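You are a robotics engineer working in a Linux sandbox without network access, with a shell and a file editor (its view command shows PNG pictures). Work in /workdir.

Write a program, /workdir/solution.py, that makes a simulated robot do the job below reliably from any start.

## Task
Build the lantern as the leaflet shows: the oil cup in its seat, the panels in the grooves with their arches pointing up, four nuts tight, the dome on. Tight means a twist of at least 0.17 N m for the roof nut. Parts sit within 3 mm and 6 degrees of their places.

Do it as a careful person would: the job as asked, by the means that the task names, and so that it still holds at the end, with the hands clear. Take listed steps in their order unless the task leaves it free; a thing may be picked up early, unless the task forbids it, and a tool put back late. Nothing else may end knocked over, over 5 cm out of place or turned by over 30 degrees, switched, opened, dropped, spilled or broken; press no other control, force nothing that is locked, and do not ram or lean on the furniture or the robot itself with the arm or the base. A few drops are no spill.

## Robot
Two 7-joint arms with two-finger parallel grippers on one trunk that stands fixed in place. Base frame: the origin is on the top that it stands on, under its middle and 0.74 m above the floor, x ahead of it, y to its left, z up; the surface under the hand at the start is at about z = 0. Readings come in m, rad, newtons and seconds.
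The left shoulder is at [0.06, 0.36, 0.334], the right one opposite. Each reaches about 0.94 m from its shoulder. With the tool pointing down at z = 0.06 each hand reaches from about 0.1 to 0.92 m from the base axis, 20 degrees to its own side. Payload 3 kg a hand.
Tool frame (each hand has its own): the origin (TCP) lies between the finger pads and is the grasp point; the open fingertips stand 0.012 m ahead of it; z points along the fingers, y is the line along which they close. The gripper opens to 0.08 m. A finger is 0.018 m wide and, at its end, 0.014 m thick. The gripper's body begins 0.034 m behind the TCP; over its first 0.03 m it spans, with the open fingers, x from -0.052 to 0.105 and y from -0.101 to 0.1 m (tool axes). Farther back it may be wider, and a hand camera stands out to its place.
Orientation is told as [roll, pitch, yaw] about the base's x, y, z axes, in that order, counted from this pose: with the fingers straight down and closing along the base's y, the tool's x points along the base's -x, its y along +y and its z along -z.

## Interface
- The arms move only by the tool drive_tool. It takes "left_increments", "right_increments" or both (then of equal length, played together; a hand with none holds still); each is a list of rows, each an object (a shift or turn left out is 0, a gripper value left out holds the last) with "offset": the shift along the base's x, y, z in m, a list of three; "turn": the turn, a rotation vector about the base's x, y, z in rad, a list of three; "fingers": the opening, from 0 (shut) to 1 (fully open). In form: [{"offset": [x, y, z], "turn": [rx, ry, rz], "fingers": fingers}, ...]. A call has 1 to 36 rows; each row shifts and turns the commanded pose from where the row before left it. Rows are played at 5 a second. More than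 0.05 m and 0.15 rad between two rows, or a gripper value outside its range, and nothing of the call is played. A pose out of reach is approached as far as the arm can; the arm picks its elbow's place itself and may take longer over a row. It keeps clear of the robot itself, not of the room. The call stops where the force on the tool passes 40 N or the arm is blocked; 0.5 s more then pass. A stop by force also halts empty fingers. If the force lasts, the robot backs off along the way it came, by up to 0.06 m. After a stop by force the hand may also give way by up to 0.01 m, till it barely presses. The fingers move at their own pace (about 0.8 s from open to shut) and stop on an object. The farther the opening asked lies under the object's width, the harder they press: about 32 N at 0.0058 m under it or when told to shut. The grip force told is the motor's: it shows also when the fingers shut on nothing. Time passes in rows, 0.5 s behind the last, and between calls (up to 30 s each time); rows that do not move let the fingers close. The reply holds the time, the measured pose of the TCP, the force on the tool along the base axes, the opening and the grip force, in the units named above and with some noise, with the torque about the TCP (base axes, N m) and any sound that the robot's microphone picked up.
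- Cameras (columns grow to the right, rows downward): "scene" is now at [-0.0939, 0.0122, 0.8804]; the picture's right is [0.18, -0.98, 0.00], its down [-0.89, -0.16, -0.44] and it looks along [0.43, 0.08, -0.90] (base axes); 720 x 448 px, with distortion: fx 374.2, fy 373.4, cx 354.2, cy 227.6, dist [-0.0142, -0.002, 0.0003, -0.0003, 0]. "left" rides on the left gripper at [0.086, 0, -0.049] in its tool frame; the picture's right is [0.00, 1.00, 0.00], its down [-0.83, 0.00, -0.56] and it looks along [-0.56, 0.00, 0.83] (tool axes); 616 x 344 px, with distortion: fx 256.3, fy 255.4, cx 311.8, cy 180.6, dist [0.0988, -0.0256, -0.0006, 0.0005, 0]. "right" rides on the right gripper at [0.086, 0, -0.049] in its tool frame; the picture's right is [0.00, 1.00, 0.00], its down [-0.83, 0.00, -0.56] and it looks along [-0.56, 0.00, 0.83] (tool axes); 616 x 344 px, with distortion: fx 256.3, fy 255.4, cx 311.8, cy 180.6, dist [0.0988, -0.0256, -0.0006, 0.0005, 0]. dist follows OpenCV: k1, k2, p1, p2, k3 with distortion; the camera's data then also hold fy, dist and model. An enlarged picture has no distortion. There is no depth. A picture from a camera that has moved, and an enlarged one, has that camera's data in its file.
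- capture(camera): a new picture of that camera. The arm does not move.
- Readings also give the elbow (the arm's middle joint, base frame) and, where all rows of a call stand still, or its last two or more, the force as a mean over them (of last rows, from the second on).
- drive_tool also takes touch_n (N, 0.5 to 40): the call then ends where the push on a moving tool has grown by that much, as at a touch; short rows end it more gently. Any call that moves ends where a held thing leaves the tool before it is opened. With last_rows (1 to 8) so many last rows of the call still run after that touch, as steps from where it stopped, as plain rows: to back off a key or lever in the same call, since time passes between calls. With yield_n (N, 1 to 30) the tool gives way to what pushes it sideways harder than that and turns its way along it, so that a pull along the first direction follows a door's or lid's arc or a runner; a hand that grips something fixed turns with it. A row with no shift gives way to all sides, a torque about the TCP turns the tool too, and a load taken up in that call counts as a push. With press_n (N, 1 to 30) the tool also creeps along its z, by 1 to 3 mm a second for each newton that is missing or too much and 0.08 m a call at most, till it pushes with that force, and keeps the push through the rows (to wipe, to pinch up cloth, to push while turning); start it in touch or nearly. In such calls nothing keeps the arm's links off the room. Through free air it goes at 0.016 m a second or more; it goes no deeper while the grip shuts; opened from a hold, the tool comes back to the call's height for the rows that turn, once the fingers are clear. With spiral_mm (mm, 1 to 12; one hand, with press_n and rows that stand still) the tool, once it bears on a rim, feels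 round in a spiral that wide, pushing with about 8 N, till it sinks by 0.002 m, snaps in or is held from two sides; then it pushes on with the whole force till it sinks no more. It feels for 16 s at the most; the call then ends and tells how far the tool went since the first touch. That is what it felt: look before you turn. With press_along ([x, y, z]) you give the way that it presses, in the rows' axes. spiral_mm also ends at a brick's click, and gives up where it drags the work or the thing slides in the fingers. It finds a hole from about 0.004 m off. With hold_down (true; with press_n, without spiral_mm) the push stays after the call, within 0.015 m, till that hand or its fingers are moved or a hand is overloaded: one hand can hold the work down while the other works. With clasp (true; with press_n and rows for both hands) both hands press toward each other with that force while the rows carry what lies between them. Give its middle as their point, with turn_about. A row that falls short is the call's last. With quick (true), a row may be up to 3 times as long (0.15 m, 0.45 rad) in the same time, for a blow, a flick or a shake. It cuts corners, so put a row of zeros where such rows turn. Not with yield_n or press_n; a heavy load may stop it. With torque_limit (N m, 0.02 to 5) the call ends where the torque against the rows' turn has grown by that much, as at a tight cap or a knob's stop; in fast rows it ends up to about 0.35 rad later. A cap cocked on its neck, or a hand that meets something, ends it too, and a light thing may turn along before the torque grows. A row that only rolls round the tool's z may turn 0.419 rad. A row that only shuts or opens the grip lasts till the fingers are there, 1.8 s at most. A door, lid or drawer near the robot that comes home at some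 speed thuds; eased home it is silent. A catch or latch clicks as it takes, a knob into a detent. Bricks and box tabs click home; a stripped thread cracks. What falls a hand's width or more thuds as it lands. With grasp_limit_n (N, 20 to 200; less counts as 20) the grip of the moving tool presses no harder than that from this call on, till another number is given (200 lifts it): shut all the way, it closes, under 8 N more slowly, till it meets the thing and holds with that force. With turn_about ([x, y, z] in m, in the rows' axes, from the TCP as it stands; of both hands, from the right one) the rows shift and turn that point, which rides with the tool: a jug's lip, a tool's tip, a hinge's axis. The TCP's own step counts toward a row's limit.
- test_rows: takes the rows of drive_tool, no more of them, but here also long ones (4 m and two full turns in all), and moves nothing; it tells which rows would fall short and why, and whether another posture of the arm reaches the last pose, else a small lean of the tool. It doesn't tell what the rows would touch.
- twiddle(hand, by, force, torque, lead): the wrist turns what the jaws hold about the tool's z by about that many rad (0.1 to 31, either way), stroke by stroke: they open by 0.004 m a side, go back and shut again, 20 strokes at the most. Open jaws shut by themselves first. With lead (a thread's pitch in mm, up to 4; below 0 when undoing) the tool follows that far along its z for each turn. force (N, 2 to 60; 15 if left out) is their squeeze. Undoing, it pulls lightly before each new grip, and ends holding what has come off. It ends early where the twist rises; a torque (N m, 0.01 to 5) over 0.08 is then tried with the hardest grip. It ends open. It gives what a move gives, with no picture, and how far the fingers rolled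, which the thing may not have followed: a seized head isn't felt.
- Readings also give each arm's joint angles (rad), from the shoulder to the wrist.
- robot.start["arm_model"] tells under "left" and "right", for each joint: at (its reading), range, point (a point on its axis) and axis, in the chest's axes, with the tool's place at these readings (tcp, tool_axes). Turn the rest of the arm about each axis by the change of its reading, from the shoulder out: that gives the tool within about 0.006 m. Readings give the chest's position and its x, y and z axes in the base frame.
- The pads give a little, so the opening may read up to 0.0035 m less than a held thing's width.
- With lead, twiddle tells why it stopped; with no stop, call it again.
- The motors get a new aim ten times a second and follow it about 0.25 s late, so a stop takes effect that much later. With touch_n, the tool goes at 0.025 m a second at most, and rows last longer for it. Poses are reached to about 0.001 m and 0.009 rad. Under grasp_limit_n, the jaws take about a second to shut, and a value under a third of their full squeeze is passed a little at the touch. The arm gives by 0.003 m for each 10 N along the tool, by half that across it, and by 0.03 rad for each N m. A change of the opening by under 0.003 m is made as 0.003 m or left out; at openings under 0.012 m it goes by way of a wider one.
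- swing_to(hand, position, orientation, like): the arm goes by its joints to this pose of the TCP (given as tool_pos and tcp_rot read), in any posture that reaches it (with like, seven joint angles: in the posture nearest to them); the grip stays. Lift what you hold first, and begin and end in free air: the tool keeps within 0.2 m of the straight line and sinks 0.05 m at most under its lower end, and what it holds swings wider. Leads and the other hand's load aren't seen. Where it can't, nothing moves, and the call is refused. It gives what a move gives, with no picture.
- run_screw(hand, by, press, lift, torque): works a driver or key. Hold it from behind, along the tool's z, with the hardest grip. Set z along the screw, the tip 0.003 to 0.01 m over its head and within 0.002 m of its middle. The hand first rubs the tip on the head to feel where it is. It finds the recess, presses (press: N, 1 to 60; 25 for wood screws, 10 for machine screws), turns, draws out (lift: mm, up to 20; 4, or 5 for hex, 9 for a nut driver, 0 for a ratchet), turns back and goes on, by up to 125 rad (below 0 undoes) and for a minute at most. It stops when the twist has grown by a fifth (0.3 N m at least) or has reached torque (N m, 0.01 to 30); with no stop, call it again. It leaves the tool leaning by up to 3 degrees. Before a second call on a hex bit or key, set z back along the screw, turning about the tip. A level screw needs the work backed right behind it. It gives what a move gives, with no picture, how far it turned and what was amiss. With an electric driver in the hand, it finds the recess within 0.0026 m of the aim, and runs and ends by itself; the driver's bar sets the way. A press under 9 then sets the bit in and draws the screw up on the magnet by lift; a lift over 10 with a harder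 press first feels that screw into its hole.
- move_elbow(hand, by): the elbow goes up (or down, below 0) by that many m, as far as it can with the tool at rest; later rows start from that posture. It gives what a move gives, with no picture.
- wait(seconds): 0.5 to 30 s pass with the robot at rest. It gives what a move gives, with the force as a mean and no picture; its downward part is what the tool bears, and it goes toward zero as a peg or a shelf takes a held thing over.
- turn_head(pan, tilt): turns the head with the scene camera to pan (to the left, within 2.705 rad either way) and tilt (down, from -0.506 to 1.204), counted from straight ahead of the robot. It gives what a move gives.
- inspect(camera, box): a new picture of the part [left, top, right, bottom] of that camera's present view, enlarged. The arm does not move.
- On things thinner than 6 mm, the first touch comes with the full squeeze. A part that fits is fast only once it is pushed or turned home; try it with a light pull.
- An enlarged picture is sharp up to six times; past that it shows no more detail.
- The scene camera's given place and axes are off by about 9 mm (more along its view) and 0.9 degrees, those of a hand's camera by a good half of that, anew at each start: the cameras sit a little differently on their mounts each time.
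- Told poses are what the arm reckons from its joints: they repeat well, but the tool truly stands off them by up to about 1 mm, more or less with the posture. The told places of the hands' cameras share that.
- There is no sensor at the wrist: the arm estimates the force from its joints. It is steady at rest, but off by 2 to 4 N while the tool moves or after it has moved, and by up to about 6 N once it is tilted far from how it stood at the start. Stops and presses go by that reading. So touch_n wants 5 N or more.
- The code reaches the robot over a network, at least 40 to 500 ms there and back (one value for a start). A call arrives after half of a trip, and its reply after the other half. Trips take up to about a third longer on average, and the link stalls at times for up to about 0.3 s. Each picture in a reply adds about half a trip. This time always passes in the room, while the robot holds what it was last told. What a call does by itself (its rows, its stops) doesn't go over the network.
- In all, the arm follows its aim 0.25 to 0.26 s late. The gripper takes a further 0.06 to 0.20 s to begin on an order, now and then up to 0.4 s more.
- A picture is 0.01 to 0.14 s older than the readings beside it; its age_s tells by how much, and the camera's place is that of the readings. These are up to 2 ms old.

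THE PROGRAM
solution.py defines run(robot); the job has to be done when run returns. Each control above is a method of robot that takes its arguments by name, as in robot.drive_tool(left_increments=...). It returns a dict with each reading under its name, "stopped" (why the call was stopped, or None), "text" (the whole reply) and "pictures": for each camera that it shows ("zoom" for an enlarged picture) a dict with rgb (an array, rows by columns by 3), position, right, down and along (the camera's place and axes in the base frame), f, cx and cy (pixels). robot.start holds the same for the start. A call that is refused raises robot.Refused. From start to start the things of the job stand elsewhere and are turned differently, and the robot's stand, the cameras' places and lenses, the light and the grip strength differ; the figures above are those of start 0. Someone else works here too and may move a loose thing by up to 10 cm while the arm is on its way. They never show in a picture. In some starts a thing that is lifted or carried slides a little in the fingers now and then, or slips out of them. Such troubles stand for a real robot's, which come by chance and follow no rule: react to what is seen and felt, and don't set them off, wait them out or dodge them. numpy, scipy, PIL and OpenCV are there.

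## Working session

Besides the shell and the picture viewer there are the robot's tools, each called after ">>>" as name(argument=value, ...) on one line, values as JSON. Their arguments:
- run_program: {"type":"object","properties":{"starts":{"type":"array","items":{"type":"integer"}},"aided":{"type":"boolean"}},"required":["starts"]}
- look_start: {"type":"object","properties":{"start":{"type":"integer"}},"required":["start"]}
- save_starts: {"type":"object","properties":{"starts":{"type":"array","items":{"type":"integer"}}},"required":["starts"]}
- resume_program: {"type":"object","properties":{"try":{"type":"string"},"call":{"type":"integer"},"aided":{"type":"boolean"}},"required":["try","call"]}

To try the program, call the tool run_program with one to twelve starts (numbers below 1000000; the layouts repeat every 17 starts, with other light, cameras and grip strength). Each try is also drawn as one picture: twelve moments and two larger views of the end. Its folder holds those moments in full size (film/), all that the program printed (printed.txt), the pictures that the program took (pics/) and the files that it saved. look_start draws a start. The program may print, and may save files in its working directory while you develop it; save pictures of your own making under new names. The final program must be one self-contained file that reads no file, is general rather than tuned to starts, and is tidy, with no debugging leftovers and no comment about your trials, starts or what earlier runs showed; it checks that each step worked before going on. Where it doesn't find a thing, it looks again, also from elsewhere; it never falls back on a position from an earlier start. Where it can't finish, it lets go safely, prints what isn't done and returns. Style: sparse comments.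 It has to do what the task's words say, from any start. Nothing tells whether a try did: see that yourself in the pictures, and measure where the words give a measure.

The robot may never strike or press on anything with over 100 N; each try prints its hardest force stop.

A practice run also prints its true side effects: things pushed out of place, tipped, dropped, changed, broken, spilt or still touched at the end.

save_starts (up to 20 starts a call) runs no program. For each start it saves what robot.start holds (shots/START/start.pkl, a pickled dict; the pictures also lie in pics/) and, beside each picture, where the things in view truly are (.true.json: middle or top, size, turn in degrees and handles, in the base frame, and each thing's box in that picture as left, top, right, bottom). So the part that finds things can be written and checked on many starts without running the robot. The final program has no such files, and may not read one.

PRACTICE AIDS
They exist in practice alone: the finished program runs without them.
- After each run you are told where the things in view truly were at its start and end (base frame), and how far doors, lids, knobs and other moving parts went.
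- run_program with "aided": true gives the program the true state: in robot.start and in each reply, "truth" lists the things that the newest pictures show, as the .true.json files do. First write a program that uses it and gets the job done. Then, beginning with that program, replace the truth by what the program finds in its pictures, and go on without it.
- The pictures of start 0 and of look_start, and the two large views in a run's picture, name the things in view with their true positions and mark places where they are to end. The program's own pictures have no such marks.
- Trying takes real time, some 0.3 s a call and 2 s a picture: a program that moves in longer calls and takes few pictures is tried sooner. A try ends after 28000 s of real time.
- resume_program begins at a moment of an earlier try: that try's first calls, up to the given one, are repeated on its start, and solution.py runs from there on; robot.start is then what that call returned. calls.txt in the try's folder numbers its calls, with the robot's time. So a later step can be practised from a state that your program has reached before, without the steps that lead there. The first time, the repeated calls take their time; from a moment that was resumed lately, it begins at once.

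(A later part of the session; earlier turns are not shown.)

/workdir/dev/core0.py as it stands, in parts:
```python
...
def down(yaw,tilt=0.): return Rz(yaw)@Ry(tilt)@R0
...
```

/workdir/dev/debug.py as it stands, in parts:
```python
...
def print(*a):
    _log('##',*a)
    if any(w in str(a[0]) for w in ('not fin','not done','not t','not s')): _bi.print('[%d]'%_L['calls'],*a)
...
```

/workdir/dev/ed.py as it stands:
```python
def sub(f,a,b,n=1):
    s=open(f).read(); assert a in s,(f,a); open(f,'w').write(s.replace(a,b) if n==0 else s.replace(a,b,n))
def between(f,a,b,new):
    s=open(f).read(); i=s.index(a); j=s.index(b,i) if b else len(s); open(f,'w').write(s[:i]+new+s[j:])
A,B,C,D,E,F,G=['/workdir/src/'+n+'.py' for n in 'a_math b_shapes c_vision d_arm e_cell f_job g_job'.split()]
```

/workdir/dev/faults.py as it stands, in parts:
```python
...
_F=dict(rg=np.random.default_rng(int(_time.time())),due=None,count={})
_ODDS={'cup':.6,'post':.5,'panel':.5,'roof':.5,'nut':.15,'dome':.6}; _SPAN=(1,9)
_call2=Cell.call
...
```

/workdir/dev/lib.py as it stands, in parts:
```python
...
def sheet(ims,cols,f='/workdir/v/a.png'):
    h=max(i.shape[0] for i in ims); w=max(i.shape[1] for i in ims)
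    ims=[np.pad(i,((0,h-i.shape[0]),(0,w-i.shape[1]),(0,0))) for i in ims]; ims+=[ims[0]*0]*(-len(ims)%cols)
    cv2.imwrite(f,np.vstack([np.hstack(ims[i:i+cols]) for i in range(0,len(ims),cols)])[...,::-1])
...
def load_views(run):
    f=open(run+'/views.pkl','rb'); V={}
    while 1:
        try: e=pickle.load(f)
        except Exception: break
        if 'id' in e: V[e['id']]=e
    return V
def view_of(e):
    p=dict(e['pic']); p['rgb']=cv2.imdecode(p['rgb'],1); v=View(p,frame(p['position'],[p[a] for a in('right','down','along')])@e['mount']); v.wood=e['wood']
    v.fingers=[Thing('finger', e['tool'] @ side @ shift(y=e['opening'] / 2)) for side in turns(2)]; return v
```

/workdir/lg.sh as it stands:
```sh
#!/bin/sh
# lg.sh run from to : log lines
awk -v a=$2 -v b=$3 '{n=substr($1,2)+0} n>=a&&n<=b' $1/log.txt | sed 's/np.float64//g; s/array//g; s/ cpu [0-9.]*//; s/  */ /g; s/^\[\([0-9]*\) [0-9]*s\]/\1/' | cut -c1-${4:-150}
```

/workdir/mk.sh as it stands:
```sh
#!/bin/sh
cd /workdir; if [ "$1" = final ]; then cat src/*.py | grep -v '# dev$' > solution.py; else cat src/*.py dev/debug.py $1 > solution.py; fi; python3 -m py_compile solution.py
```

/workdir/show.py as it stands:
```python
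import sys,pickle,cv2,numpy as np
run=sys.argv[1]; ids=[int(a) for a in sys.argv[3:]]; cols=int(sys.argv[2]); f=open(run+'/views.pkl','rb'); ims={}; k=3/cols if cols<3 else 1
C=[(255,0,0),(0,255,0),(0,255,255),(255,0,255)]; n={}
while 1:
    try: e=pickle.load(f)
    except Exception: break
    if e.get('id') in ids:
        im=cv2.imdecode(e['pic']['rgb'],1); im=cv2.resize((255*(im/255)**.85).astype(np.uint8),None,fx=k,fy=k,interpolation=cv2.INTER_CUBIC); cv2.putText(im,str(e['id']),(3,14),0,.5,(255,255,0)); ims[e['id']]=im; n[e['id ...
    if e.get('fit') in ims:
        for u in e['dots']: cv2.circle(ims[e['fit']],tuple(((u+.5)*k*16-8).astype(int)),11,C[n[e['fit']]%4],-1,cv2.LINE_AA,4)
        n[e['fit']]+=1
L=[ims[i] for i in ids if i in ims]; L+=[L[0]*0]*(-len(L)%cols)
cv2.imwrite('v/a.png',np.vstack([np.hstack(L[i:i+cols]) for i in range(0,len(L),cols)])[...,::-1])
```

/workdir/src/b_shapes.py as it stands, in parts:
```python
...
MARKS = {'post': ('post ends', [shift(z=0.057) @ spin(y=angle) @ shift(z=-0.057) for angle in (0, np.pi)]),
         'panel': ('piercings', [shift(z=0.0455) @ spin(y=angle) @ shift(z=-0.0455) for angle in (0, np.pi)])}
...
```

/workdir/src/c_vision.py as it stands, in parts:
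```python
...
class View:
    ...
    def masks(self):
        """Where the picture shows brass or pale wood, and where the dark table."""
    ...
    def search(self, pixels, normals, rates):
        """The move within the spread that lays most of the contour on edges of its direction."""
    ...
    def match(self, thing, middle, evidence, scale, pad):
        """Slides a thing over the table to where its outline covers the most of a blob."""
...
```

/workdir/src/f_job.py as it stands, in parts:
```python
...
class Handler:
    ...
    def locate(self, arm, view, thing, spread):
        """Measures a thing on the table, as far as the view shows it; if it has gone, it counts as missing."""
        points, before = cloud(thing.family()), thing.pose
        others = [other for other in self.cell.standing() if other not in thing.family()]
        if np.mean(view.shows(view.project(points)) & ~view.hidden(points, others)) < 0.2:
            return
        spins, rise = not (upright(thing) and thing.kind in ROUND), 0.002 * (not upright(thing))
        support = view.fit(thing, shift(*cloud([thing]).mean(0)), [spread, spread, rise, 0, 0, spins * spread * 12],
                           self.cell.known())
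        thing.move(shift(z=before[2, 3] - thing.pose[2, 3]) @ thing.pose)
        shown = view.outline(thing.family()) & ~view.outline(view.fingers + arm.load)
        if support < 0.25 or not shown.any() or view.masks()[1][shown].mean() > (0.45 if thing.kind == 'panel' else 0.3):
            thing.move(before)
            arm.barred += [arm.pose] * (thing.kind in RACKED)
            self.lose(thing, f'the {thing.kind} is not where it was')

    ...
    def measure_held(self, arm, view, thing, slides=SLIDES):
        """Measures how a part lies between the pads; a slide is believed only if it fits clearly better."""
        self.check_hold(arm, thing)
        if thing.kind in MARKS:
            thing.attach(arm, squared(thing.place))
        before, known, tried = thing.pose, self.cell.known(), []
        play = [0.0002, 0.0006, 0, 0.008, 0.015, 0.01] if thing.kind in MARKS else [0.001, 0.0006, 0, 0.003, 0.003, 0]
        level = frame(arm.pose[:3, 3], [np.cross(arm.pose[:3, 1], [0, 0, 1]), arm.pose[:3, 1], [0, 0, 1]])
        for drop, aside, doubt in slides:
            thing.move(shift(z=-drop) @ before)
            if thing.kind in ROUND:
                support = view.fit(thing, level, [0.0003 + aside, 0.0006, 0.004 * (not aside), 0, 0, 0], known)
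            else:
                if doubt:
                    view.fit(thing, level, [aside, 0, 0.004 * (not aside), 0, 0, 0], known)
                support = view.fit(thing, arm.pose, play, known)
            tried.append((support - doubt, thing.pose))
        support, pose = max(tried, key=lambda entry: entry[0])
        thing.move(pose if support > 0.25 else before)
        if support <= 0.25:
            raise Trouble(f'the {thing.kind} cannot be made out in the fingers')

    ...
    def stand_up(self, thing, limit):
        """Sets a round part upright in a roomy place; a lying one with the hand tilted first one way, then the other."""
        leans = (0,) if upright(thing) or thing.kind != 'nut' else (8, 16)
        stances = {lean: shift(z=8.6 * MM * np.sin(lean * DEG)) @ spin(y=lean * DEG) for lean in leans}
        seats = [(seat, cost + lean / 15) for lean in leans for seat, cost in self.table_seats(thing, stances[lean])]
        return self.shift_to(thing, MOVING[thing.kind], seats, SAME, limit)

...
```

```bash
cd /workdir; ./sum.sh runs/046_start* | cut -c1-900; cat dev/lib.py | head -40
```

```text
== runs/046_start79
25:lay_down nut | 37:REFUSED swing_to | 48:lay_down nut | 102:!stopped in row 2 (right hand): the held thing left the tool | 107:seek nut | 124:lay_down nut | 124:fetch nut | 143:seek nut | 191:!stopped in row 2 (left hand): the held thing left the tool | 196:seek nut | 213:lay_down nut | 231:lay_down nut | 316:cup 1.7 | 392:post 11.4 | felt 9.7 | 393:post 9.7 | 402:post 13.2 | felt 11.9 | 403:post 11.9 | 412:post 11.8 | felt 11. | 413:post 11.0 | 415:!the post does not go into its place | 605:!the nut has slipped in the fingers | 610:seek nut | 627:lay_down nut | T5 | T2 | T5 | T1 | T5 | T1 | 837:!stopped in row 2 (left hand): the held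 thing left the tool | 842:seek nut | 859:lay_down nut | 879:REFUSED swing_to | T4 | T1 | 979:END cpu 288.528489758
== runs/046_start80
63:lay_down nut | 63:fetch nut | 85:seek nut | 104:lay_down nut | 170:!the cup is not where it was | 173:seek cup | T5 | T4 | T5 | T4 | T5 | T4 | T4 | T4 | 736:END cpu 188.969580431
== runs/046_start81
66:lay_down nut | 144:cup 1.6 | T5 | T1 | T4 | T1 | T5 | T1 | T4 | T1 | 636:END cpu 146.632817718
== runs/046_start82
23:drag | 37:lay_down nut | 123:lay_down nut | 163:!the nut is not where it was | 166:seek nut | 185:lay_down nut | T5 | T1 | T5 | T1 | T4 | T2 | T5 | T1 | 732:END cpu 336.769502174
== runs/046_start83
65:lay_down nut | 65:fetch nut | 77:!stopped in row 2 (left hand): the held thing left the tool | 82:seek nut | 100:lay_down nut | 100:fetch nut | 120:seek nut | 138:lay_down nut | 234:REFUSED swing_to | 490:nut 7.0 | T5 | T1 | T5 | T1 | T4 | T1 | T4 | T1 | 703:END cpu 196.484017708
== runs/046_start84
23:lay_down nut | 63:lay_down nut | 84:lay_down nut | 155:REFUSED swing_to | 176:!stopped in row 1 (left hand): the held thing left the tool | 181:seek cup | T5 | T1 | T4 | T1 | 583:nut 7.0 | T4 | T1 | T5 | T1 | 693:END cpu 177.883193252
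== runs/046_start85
64:lay_down nut | 84:lay_down nut | 84:fetch nut | 105:seek nut | 132:REFUSED swing_to | 287:post 10.3 | felt -0.4 | 373:REFUSED swing_to | T5 | T1 | T4 | T1 | T4 | T1 | 599:!stopped in row 2 (right hand): the held thing left the tool | 604:seek nut | 622:lay_down nut | T4 | T1 | 743:END cpu 202.381030782
== runs/046_start86
40:drag | 53:lay_down nut | T5 | T1 | T5 | T1 | T4 | T1 | 601:!the nut is not where it was | 604:seek nut | T5 | T1 | 708:END cpu 287.271653956
== runs/046_start87
43:lay_down nut | 43:fetch nut | 65:seek nut | 146:lay_down nut | T6 | T4 | T6 | T4 | T5 | T4 | T6 | T5 | 705:REFUSED swing_to | 736:END cpu 171.239687593
== runs/046_start88
42:lay_down nut | 76:REFUSED swing_to | T5 | T1 | T5 | T2 | T4 | T4 | T5 | T4 | 656:END cpu 148.309242924
== runs/046_start89
36:!stopped (left hand): the held thing left the tool | 41:seek nut | 77:lay_down nut | 120:lay_down nut | T4 | T1 | T4 | T1 | T5 | T1 | T5 | T1 | 694:END cpu 173.977430515
== runs/046_start90
43:lay_down nut | 65:lay_down nut | 87:lay_down nut | 108:lay_down nut | T5 | T1 | T5 | T1 | T5 | T1 | T4 | T1 | 689:END cpu 160.301821018
import glob,pickle,sys,time
for f in sorted(glob.glob('/workdir/src/*.py')): exec(compile(open(f).read(),f,'exec'))
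np.set_printoptions(precision=2,suppress=True,linewidth=170)
def paint(v,P,k=2,col=(255,0,0),im=None,gamma=.75):
    if im is None: im=cv2.resize((255*(v.rgb/255)**gamma).astype(np.uint8),None,fx=k,fy=k,interpolation=cv2.INTER_CUBIC)
    for u in v.project(P):
        if np.all(np.abs(u)<5000): cv2.circle(im,tuple(((u+.5)*k*16-8).astype(int)),12,col,-1,cv2.LINE_AA,4)
    return im
def sheet(ims,cols,f='/workdir/v/a.png'):
    h=max(i.shape[0] for i in ims); w=max(i.shape[1] for i in ims)
    ims=[np.pad(i,((0,h-i.shape[0]),(0,w-i.shape[1]),(0,0))) for i in ims]; ims+=[ims[0]*0]*(-len(ims)%cols)
    cv2.imwrite(f,np.vstack([np.hstack(ims[i:i+cols]) for i in range(0,len(ims),cols)])[...,::-1])
def six(M): return np.r_[M[:3,3],Rotation.from_matrix(M[:3,:3]).as_rotvec()]
def M6(x): return shift(*x[:3])@spin(*x[3:])
def tool_of(pic): 
    T=np.eye(4); T[:3,3],T[:3,:3]=pic['pose']; return T
KIND={'lantern base':'base','oil cup':'cup','lantern roof':'roof','lantern dome':'dome','roof nut':'nut','grooved post':'post','pierced panel':'panel','post rack':'post rack','panel rack':'panel rack'}
def true_things(truth):
    out=[]; by={}
    for t in truth: by.setdefault(t['name'],[]).append(t)
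    for n,L in by.items():
        k=KIND.get(n)
        if k in('post','panel'):
            if len(L)==4: out.append(Thing(k+' rack',shift(*np.mean([t['centre'] for t in L],0)[:2])@spin(z=L[0]['yaw']*DEG)))
        elif k and 'rack' not in k:
            for t in L:
                T=shift(*t['centre'][:2])@spin(z=t['yaw']*DEG)
                out.append(Thing(k,T@shift(-.0167,0,.0132)@spin(y=93*DEG) if k=='nut' else T))
    return out
def all_truth(V):
    out=[]
    for pic in V.values():
        for t in pic['truth']:
            if not any(u['name']==t['name'] and norm(np.subtract(u['centre'],t['centre']))<.01 for u in out): out.append(t)
    return out
def finger_mount(pic):
    T=tool_of(pic); mount=SAME
    for it in range(3):
        v=View(pic,mount); P,W=v.dots(apply(T,np.vstack([PAD_EDGES,PAD_EDGES*[1,-1,1]])),500)
        mv,sup=v.align(P,W,frame(T[:3,3],v.pose[:3,:3].T),np.array([.01,.01,.018,.03,.03,.03])/(1+it)); mount=mount@inv(v.pose)@inv(mv)@v.pose
```

```bash
cd /workdir; ./lg.sh runs/046_start79 372 432 150 | grep -vE "merit" | awk '!($0 ~ /post\*/ && seen[$3]++>=99)' | grep -vE "mv \[[-0-9. ]*\] \[[-0. ]*\] err.*(-[0-9]{1,2}\.[0-9])\] .*xx" | awk '/post\*/{k=$3; c[k]++; if (c[k]>1) next} {print}'
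```

```text
372 fit v372 base 0.70 mv [-0. 0.5 0. ] [0. 0. 0.2] err [1.7 1.8 0. ] 0.1 tilt 0.0/0
372 fit v372 post 0.80 mv [-0.2 -0.2 -0. ] [-0. -0.1 0.3] err [ 1.2 1.5 -0.5] 0.4 tilt 0.1/0
372 fit v372 post 0.60 mv [-0.1 0.1 -0.1] [ 0. 0. -0.] err [1.3 1.7 6.4] 0.1 tilt 0.0/0
372 fit v372 post 0.74 mv [-0.2 -0.8 -0. ] [ 0.1 -0.3 0.5] err [ 0.4 1.1 -0.5] 0.6 tilt 0.3/0
372 fit v372 post 0.74 mv [-0.2 -0.9 -0. ] [ 0.1 -0.3 0.5] err [ 0.4 1.1 -0.5] 0.6 tilt 0.3/0
372 fit v372 post 0.80 mv [-0.2 -0.2 -0. ] [-0. -0.1 0.3] err [ 1.2 1.5 -0.5] 0.4 tilt 0.1/0
372 fit v372 post 0.80 mv [-0.2 -0.2 -0. ] [-0. -0.1 0.3] err [ 1.2 1.5 -0.5] 0.4 tilt 0.1/0
372 choose ('post', 1.51, 'right', ([ 0.83, 0.27, 0.54, 2.03, -0.18, 0.89, -1.07]), 'pinch 0 tilt 0')
372 approach post 
374 fit v374 post rack 0.73 mv [ 0.1 -0.3 0. ] [0. 0. 0.] 
376 fit v376 post 0.62 mv [-0.2 0.1 0. ] [ 0.3 0.4 -0.4] err [ 1. -0.8 -0.5] -0.0 tilt 0.5/0
376 take post 
383 insert right post 
384 fit v384 post* 0.67 mv [ 0.3 -0. -0. ] [ 0. -0.2 -0. ] err [ 1.7 -0.5 10.8] -0.0 tilt 0.1/0
384 fit v384 base 0.71 mv [ 0.7 -1.3 -0. ] [ 0. 0. -0.1] err [2.4 0.5 0. ] -0.0 tilt 0.0/0
387 fit v387 post* 0.65 mv [ 0.1 0. -0. ] [ 0.1 -0.1 -0. ] err [ 0.9 -0.5 11.7] 0.1 tilt 0.2/0
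387 fit v387 base 0.59 mv [ 0.2 -0.2 0. ] [0. 0. 0.4] err [2.5 0.3 0. ] 0.3 tilt 0.0/0
388 fit v388 post* 0.73 mv [-0.6 0.6 0. ] [ 0.4 0.3 -0. ] err [ 0.6 -0.3 11.7] 0.1 tilt 0.3/0
388 fit v388 base 0.58 mv [-0.4 -1.2 0. ] [ 0. 0. -0.3] err [ 2.1 -0.9 0. ] 0.0 tilt 0.0/0
392 ## post left [ 0.6 0.4 11.4] [0.5 1.7 2.3]
393 ## post felt [ 0.2 -0.4 9.7] [-1.1 2. 7.7]
393 ## post left [ 0.2 -0.4 9.7] [-1.1 2. 7.7]
397 fit v397 post* 0.66 mv [-0. 0. 0.] [ 0.1 -0. -0. ] err [ 1.1 -1.2 10.2] -0.1 tilt 0.3/1
397 fit v397 base 0.61 mv [-0.3 1. -0. ] [0. 0. 0.9] err [1.8 1. 0. ] 1.0 tilt 0.0/0
398 fit v398 post* 0.63 mv [-0.1 0.3 0. ] [ 0.2 -0. 0.1] err [ 1.1 -1.2 2.8] -0.0 tilt 0.2/1
398 fit v398 base 0.63 mv [-0.5 -1.1 0. ] [ 0. 0. -0.3] err [ 1.4 -0.1 0. ] 0.7 tilt 0.0/0
402 ## post left [ 0.1 0.7 13.2] [0.1 0.4 3. ]
403 ## post felt [ 0.6 0.9 11.9] [0.7 1.2 5.3]
403 ## post left [ 0.6 0.9 11.9] [0.7 1.2 5.3]
407 fit v407 post* 0.69 mv [-0.7 -0.3 0. ] [-0.2 0.4 -0. ] err [ 3.4 -1.6 0.7] 0.4 tilt 0.5/4
407 fit v407 base 0.64 mv [0.6 1.2 0. ] [0. 0. 0.3] err [2. 1.1 0. ] 1.0 tilt 0.0/0
408 fit v408 post* 0.46 mv [-2.9 1.5 0.1] [0.9 1.6 0.1] err [ 2.3 -0.7 1.8] 0.5 tilt 2.0/4
408 fit v408 base 0.65 mv [-0.5 -0.9 0. ] [ 0. 0. -0.3] err [1.5 0.2 0. ] 0.6 tilt 0.0/0
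412 ## post left [ 0.7 0.3 11.8] [-0.6 1.4 2.4]
413 ## post felt [ 0.4 1.2 11. ] [-1.2 0. 6.5]
413 ## post left [ 0.4 1.2 11. ] [-1.2 0. 6.5]
415 ## trouble: the post does not go into its place
415 recover post
421 insert right post 
422 fit v422 post* 0.65 mv [ 0.5 -0.1 0. ] [-0.1 -0.3 0. ] err [-1.8 1.2 0.2] -0.4 tilt 0.1/2
422 fit v422 base 0.72 mv [-1.5 1.4 0. ] [0. 0. 0.4] err [-0. 1.6 0. ] 1.0 tilt 0.0/0
425 fit v425 post* 0.68 mv [0.4 0.3 0. ] [ 0.2 -0.2 0. ] err [-1.6 1.4 -0.1] 0.3 tilt 0.3/2
425 fit v425 base 0.66 mv [-0.5 0.1 -0. ] [ 0. 0. -0.2] err [-0.5 1.6 0. ] 0.8 tilt 0.0/0
426 fit v426 post* 0.61 mv [ 2.5 -1.3 0.1] [-0.7 -1.4 0. ] err [-0.7 0.6 -0.1] 0.2 tilt 1.7/2
426 fit v426 base 0.72 mv [-0.2 -0.1 0. ] [ 0. 0. -0.4] err [-0.7 1.6 0. ] 0.4 tilt 0.0/0
430 ## post left [ 0.6 -0.1 0.2] [-0.1 1.4 1.2]
430 release right post base 
```

```bash
cd /workdir; ./lg.sh runs/046_start79 384 388 150 | grep 'post\*' | cut -c1-110; python3 show.py runs/046_start79 3 384 387 388; ./lg.sh runs/046_start85 278 288 150 | cut -c1-110 | awk '/post\*/{k=$3; c[k]++; if (c[k]>1) next} {print}'
```

```text
384 fit v384 post* 0.67 mv [ 0.3 -0. -0. ] [ 0. -0.2 -0. ] err [ 1.7 -0.5 10.8] -0.0 tilt 0.1/0
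384 fit v384 post* 0.66 mv [ 0. 0. -1.8] [0. 0. 0.] err [ 1.5 -0.4 6. ] -0.0 tilt 0.2/0
384 fit v384 post* 0.67 mv [ 0.2 0. -0. ] [ 0. -0.1 -0. ] err [ 1.6 -0.4 6. ] -0.0 tilt 0.1/0
384 fit v384 post* 0.74 mv [ 0. -0. -1.5] [0. 0. 0.] err [ 1.5 -0.4 -1.7] -0.0 tilt 0.2/0
384 fit v384 post* 0.76 mv [ 0.5 -0.1 -0. ] [-0.1 -0.2 -0. ] err [ 1.8 -0.5 -1.7] -0.1 tilt 0.1/0
384 fit v384 post* 0.65 mv [0. 0. 3.5] [0. 0. 0.] err [ 1.5 -0.4 -4.7] -0.0 tilt 0.2/0
384 fit v384 post* 0.66 mv [ 0.2 0.1 -0. ] [ 0.1 -0.1 0. ] err [ 1.6 -0.4 -4.7] -0.0 tilt 0.2/0
384 fit v384 post* 0.66 mv [ 1.1 -0.8 0. ] [0. 0. 0.] err [ 2.6 -1.2 10.8] -0.0 tilt 0.2/0
384 fit v384 post* 0.67 mv [ 0.3 -0.1 0. ] [-0. -0.2 -0. ] err [ 2.7 -1.3 10.8] -0.0 tilt 0.1/0
387 fit v387 post* 0.65 mv [ 0.1 0. -0. ] [ 0.1 -0.1 -0. ] err [ 0.9 -0.5 11.7] 0.1 tilt 0.2/0
387 fit v387 post* 0.67 mv [-0. -0. -1.7] [ 0. 0. -0.] err [ 0.8 -0.5 7. ] 0.1 tilt 0.3/0
387 fit v387 post* 0.66 mv [ 0.2 -0.1 0. ] [-0. -0.1 -0. ] err [ 0.9 -0.5 7. ] 0.1 tilt 0.3/0
387 fit v387 post* 0.76 mv [-0. -0. -1.4] [ 0. 0. -0.] err [ 0.8 -0.5 -0.7] 0.1 tilt 0.3/0
387 fit v387 post* 0.76 mv [ 0.1 0. -0. ] [ 0.1 -0.1 -0. ] err [ 0.9 -0.5 -0.7] 0.1 tilt 0.2/0
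387 fit v387 post* 0.62 mv [0. 0. 3.3] [ 0. 0. -0.] err [ 0.8 -0.5 -4. ] 0.1 tilt 0.3/0
387 fit v387 post* 0.63 mv [ 0.6 -0.4 0. ] [-0.2 -0.3 -0. ] err [ 1.1 -0.7 -4. ] 0.1 tilt 0.6/0
387 fit v387 post* 0.64 mv [ 0.7 -0.5 0. ] [ 0. 0. -0.] err [ 1.5 -1. 11.7] 0.1 tilt 0.3/0
387 fit v387 post* 0.65 mv [ 0.3 -0.2 0. ] [-0.1 -0.2 -0. ] err [ 1.6 -1.1 11.7] 0.1 tilt 0.4/0
388 fit v388 post* 0.73 mv [-0.6 0.6 0. ] [ 0.4 0.3 -0. ] err [ 0.6 -0.3 11.7] 0.1 tilt 0.3/0
278 insert right post 
279 fit v279 post* 0.81 mv [-0.1 -0.4 0. ] [-0.2 -0. -0. ] err [ 0.4 -0.5 0.3] -0.4 tilt 0.2/1
279 fit v279 base 0.75 mv [1.2 1.8 0. ] [ 0. 0. -0.5] err [ 1.2 -0.4 0. ] 0.3 tilt 0.0/0
282 fit v282 post* 0.84 mv [-0.3 -0.1 -0. ] [-0.1 0.1 0. ] err [ 0.2 -0.6 -1.2] 0.1 tilt 0.3/1
282 fit v282 base 0.68 mv [-0.2 -0.9 0. ] [0. 0. 0.1] err [ 0.9 -1.3 0. ] 0.4 tilt 0.0/0
283 fit v283 post* 0.84 mv [-0.3 0. -0. ] [-0. 0.2 0.1] err [ 0.3 -0.5 -1.2] 0.2 tilt 0.2/1
283 fit v283 base 0.61 mv [-0.1 0.2 0. ] [ 0. 0. -0.] err [ 0.8 -1. 0. ] 0.3 tilt 0.0/0
287 ## post left [ 0.3 -0.2 10.3] [ 0.8 -0.2 0.6]
288 STOP drive_tool stopped in row 3 (right hand): it sank and bears again, or is held from two sides; the com
288 ## post felt [ 0.9 1.1 -0.4] [0.5 0.7 0.2]
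288 ## post left [ 0.9 1.1 -0.4] [0.5 0.7 0.2]
288 release right post base 
```

View /workdir/v/a.png

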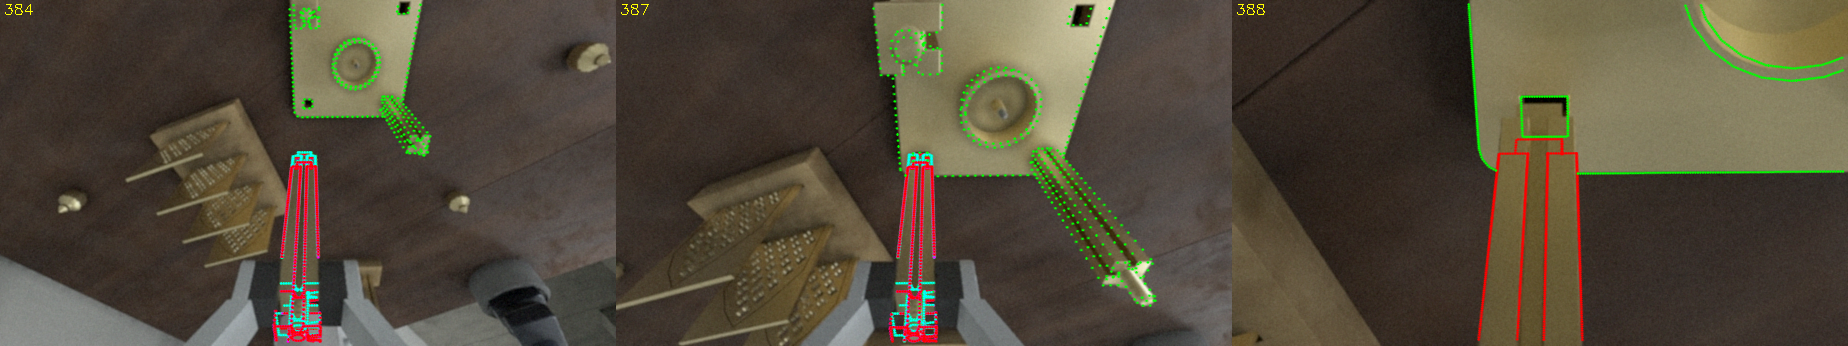

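```bash
cd /workdir; cat > dev/slides.py <<'E'
import re,glob,sys,numpy as np,collections
S=collections.defaultdict(list)
for r in sorted(glob.glob('runs/04[1346-9]*')+glob.glob('runs/0[5-9]*')):
    G=collections.defaultdict(list)
    for l in open(r+'/log.txt'):
        m=re.match(r'\[(\d+) \d+s\] fit v(\d+) (\w+)\* ([\d.]+) mv .* err \[([^\]]*)\]',l)
        if m: G[m[2],m[3]].append((float(m[4]),np.array(m[5].split(),float)))
    for (v,k),L in G.items():
        if len(L)==9: L=L[::2]
        if len(L)==5: S[k].append((r[5:],v,[s for s,e in L],[e[2] for s,e in L]))
for k,L in S.items():
    print(k,len(L))
    for h in (1,2,3):
        d=np.array([s[h]-s[0] for r,v,s,e in L if abs(e[h])>abs(e[0])+1.5]); 
        print('  false h',h,len(d),'pct50/99/max',np.percentile(d,[50,99,100]).round(2), 'true:',sorted(round(s[h]-s[0],2) for r,v,s,e in L if abs(e[h])<2.5 and abs(e[0])>abs(e[h])+2.5))
E
python3 dev/slides.py
```

```text
(no output)
```

```bash
cd /workdir; grep -m2 'post\*' runs/046_start79/log.txt; sed -i 's/\\\] fit v(\\d+) (\\w+)\\\* (\[\\d.\]+) mv .\* err /\\] +fit v(\\d+) (\\w+)\\* +([\\d.]+) +mv .* err +/' dev/slides.py; grep re.match dev/slides.py; python3 dev/slides.py
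```

```text
[336 650s]   fit v336 post* 0.80 mv [-0.4 -0.2 -0. ] [-0.1  0.2 -0. ] err [-2.  -1.7  0.8] -0.3 tilt 0.3/1
[336 650s]   fit v336 post* 0.78 mv [-0.   0.   1.8] [-0.  0. -0.] err [-1.8 -1.7 -0.4] -0.3 tilt 0.1/1
        m=re.match(r'\[(\d+) \d+s\] +fit v(\d+) (\w+)\* +([\d.]+) +mv .* err +\[([^\]]*)\]',l)
post 152Traceback (most recent call last):
  File "/workdir/dev/slides.py", line 15, in <module>
    print('  false h',h,len(d),'pct50/99/max',np.percentile(d,[50,99,100]).round(2), 'true:',sorted(round(s[h]-s[0],2) for r,v,s,e in L if abs(e[h])<2.5 and abs(e[0])>abs(e[h])+2.5))
                                              ~~~~~~~~~~~~~^^^^^^^^^^^^^^^
    return _quantile_unchecked(
        a, q, axis, out, overwrite_input, method, keepdims, weights)
    return _ureduce(a,
                    func=_quantile_ureduce_func,
    ...<5 lines>...
                    overwrite_input=overwrite_input,
                    method=method)
    r = func(a, **kwargs)
    result = _quantile(arr,
                       quantiles=q,
    ...<2 lines>...
                       out=out,
                       weights=wgt)
    slices_having_nans = np.isnan(arr[-1, ...])
                                  ~~~^^^^^^^^^
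IndexError: index -1 is out of bounds for axis 0 with size 0
```

```bash
cd /workdir; sed -i 's/abs(e\[0\])+1.5\]); /abs(e[0])+1.5] or [-9]); /' dev/slides.py; python3 dev/slides.py | cut -c1-260
```

```text
post 152
  false h 1 1 pct50/99/max [-9. -9. -9.] true: [0.05]
  false h 2 143 pct50/99/max [-0.2  -0.07 -0.07] true: [0.04, 0.08, 0.09, 0.1, 0.11, 0.11, 0.11, 0.12]
  false h 3 143 pct50/99/max [-0.32 -0.18 -0.16] true: [0.2]
panel 144
  false h 1 7 pct50/99/max [-0.03 -0.01 -0.01] true: [0.0, 0.04, 0.05]
  false h 2 136 pct50/99/max [-0.13 -0.03  0.  ] true: [0.14, 0.22]
  false h 3 142 pct50/99/max [-0.16 -0.05 -0.04] true: []
roof 34
  false h 1 1 pct50/99/max [-9. -9. -9.] true: [0.22]
  false h 2 33 pct50/99/max [-0.47 -0.28 -0.25] true: [0.1]
  false h 3 34 pct50/99/max [-0.48 -0.11 -0.04] true: []
nut 237
  false h 1 4 pct50/99/max [-0.04  0.16  0.17] true: [-0.11]
  false h 2 236 pct50/99/max [-0.32 -0.02  0.17] true: []
  false h 3 237 pct50/99/max [-0.39 -0.08  0.  ] true: []
dome 32
  false h 1 1 pct50/99/max [-9. -9. -9.] true: []
  false h 2 31 pct50/99/max [-0.3 -0.2 -0.2] true: [0.37]
  false h 3 31 pct50/99/max [-0.4  -0.31 -0.3 ] true: [0.36]
cup 31
  false h 1 1 pct50/99/max [-9. -9. -9.] true: [0.49]
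  false h 2 30 pct50/99/max [-0.54 -0.38 -0.36] true: [0.49]
  false h 3 31 pct50/99/max [-0.55 -0.14 -0.05] true: []
```

```bash
cd /workdir; cat >> dev/slides.py <<'E'
for r,v,s,e in S['nut']:
    b=int(np.argmax(np.array(s)-[0,.055,.12,.12,.08]))
    if abs(e[b])>2.5: print(r,v,s,e)
E
python3 dev/slides.py | tail -n +25 | sed 's/np.float64//g' | cut -c1-200; cat > /tmp/e.py <<'E'
exec(open('/workdir/dev/ed.py').read())
sub(F,"""            tried.append((support - doubt, thing.pose))
""","""            # Most edges of a post or panel look the same after it has slid down.
            tried.append((support - doubt / (4 if drop and thing.kind in MARKS else 1), thing.pose))
""")
sub(F,"""        if support < 0.25 or not shown.any() or view.masks()[1][shown].mean() > (0.45 if thing.kind == 'panel' else 0.3):
""","""        table = view.masks()[1][shown].mean() if shown.any() else 1
        if support < 0.25 or table > (0.45 if thing.kind == 'panel' else 0.3):
""")
sub(F,"a lying one with the hand tilted first one way, then the other","a lying one with the hand tilted one way, then the other")
E
python3 /tmp/e.py
```

```text
046_start79 288 [0.46, 0.45, 0.41, 0.29, 0.46] [(-3.8), (-3.8), (-5.9), (-12.8), (0.1)]
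046_start82 158 [0.37, 0.26, 0.26, 0.29, 0.33] [(5.4), (2.3), (-14.1), (-16.9), (1.1)]
046_start82 482 [0.42, 0.42, 0.28, 0.2, 0.51] [(0.0), (-0.1), (-3.9), (-15.7), (3.5)]
```

```bash
cd /workdir; cat show.py | head -30; cat > /tmp/t2.py <<'E'
exec(open('/workdir/dev/lib.py').read())
import re
ims=[]
for r in sorted(glob.glob('/workdir/runs/046_*')):
    m=re.search(r'fit v(\d+) panel rack',open(r+'/log.txt').read().split('approach panel')[1]); V=load_views(r)
    rgb=V[int(m[1])]['rgb']; ims.append((255*(rgb/255)**.6).astype(np.uint8))
sheet(ims,3)
E
python3 /tmp/t2.py
```

```text
import sys,pickle,cv2,numpy as np
run=sys.argv[1]; ids=[int(a) for a in sys.argv[3:]]; cols=int(sys.argv[2]); f=open(run+'/views.pkl','rb'); ims={}; k=3/cols if cols<3 else 1
C=[(255,0,0),(0,255,0),(0,255,255),(255,0,255)]; n={}
while 1:
    try: e=pickle.load(f)
    except Exception: break
    if e.get('id') in ids:
        im=cv2.imdecode(e['pic']['rgb'],1); im=cv2.resize((255*(im/255)**.85).astype(np.uint8),None,fx=k,fy=k,interpolation=cv2.INTER_CUBIC); cv2.putText(im,str(e['id']),(3,14),0,.5,(255,255,0)); ims[e['id']]=im; n[e['id']]=0
    if e.get('fit') in ims:
        for u in e['dots']: cv2.circle(ims[e['fit']],tuple(((u+.5)*k*16-8).astype(int)),11,C[n[e['fit']]%4],-1,cv2.LINE_AA,4)
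        n[e['fit']]+=1
L=[ims[i] for i in ids if i in ims]; L+=[L[0]*0]*(-len(L)%cols)
cv2.imwrite('v/a.png',np.vstack([np.hstack(L[i:i+cols]) for i in range(0,len(L),cols)])[...,::-1])Traceback (most recent call last):
  File "/tmp/t2.py", line 6, in <module>
    rgb=V[int(m[1])]['rgb']; ims.append((255*(rgb/255)**.6).astype(np.uint8))
        ~~~~~~~~~~~~^^^^^^^
KeyError: 'rgb'
```

View /workdir/v/a.png

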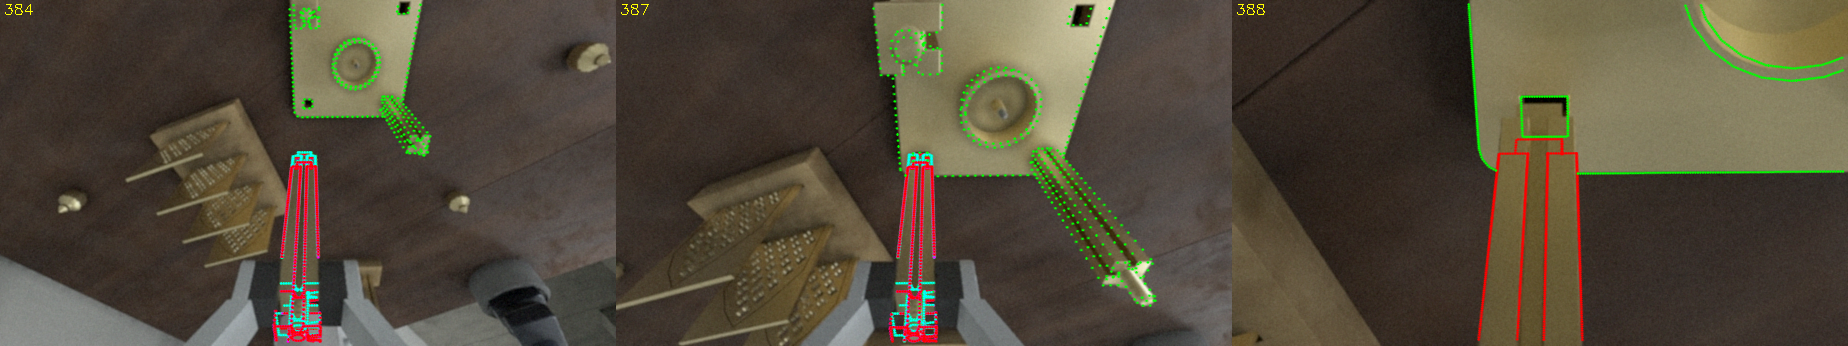

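```bash
cd /workdir; sed -n '/def load_views/,$p' dev/lib.py | head -20; cat > /tmp/t2.py <<'E'
exec(open('/workdir/dev/lib.py').read())
import re
ims=[]
for r in sorted(glob.glob('/workdir/runs/046_*')):
    m=re.search(r'fit v(\d+) panel rack',open(r+'/log.txt').read()); V=load_views(r)
    rgb=view_of(V,int(m[1])).rgb if 0 else None
    e=V[int(m[1])]; e=e.get('pic',e); rgb=e['rgb']
    if rgb.ndim<3: rgb=cv2.imdecode(rgb,1)
    ims.append((255*(rgb/255)**.6).astype(np.uint8))
sheet(ims,3)
E
python3 /tmp/t2.py
```

```text
def load_views(run):
    f=open(run+'/views.pkl','rb'); V={}
    while 1:
        try: e=pickle.load(f)
        except Exception: break
        if 'id' in e: V[e['id']]=e
    return V
def view_of(e):
    p=dict(e['pic']); p['rgb']=cv2.imdecode(p['rgb'],1); v=View(p,frame(p['position'],[p[a] for a in('right','down','along')])@e['mount']); v.wood=e['wood']
    v.fingers=[Thing('finger', e['tool'] @ side @ shift(y=e['opening'] / 2)) for side in turns(2)]; return v
```

View /workdir/v/a.png

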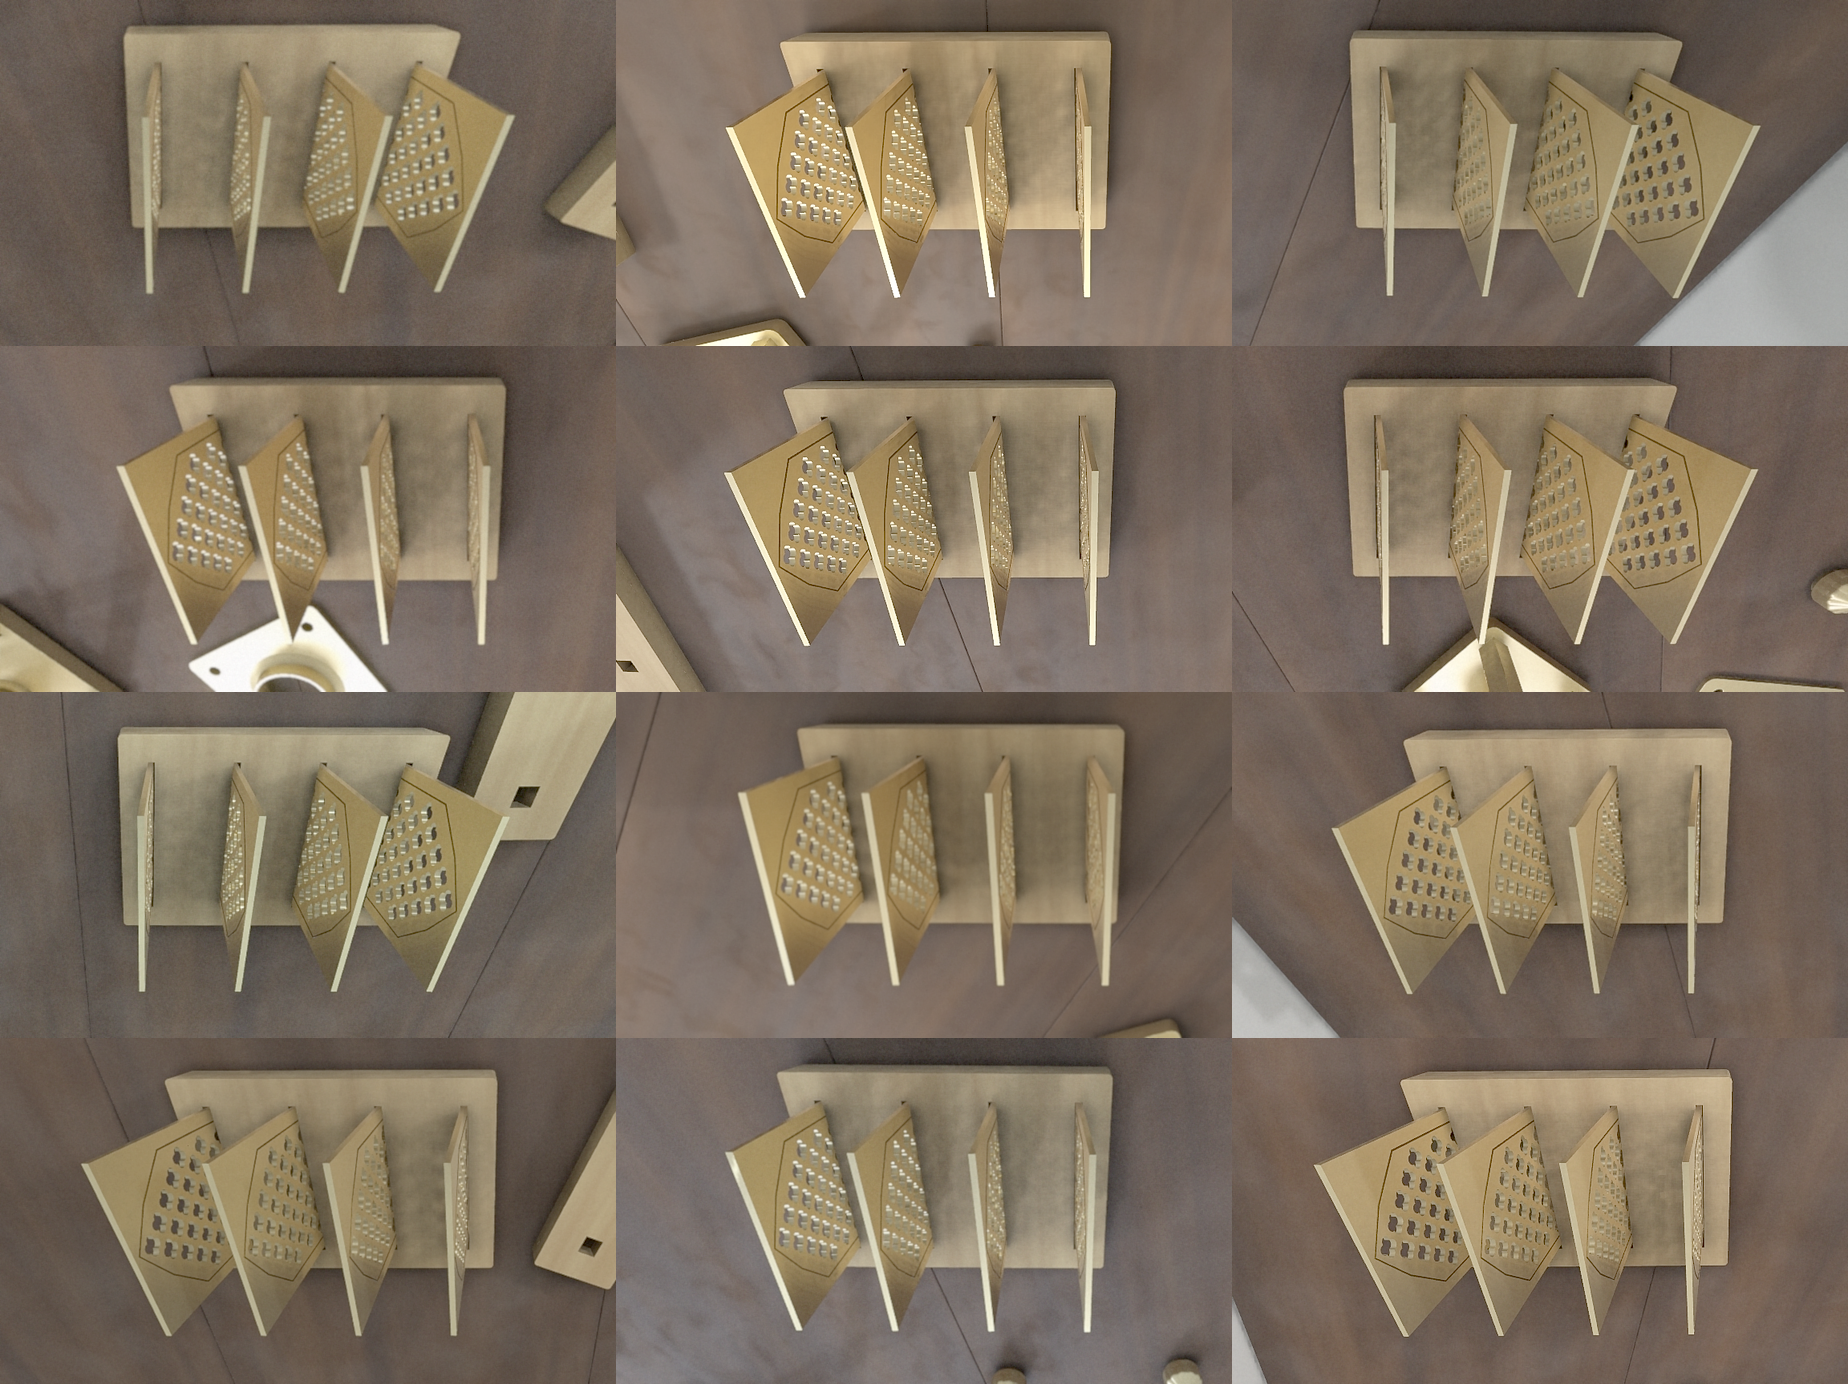

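```bash
cd /workdir; sed -i "s/'nut':.15,/'nut':.3,/" dev/faults.py; ./mk.sh dev/faults.py
```

```text
(no output)
```

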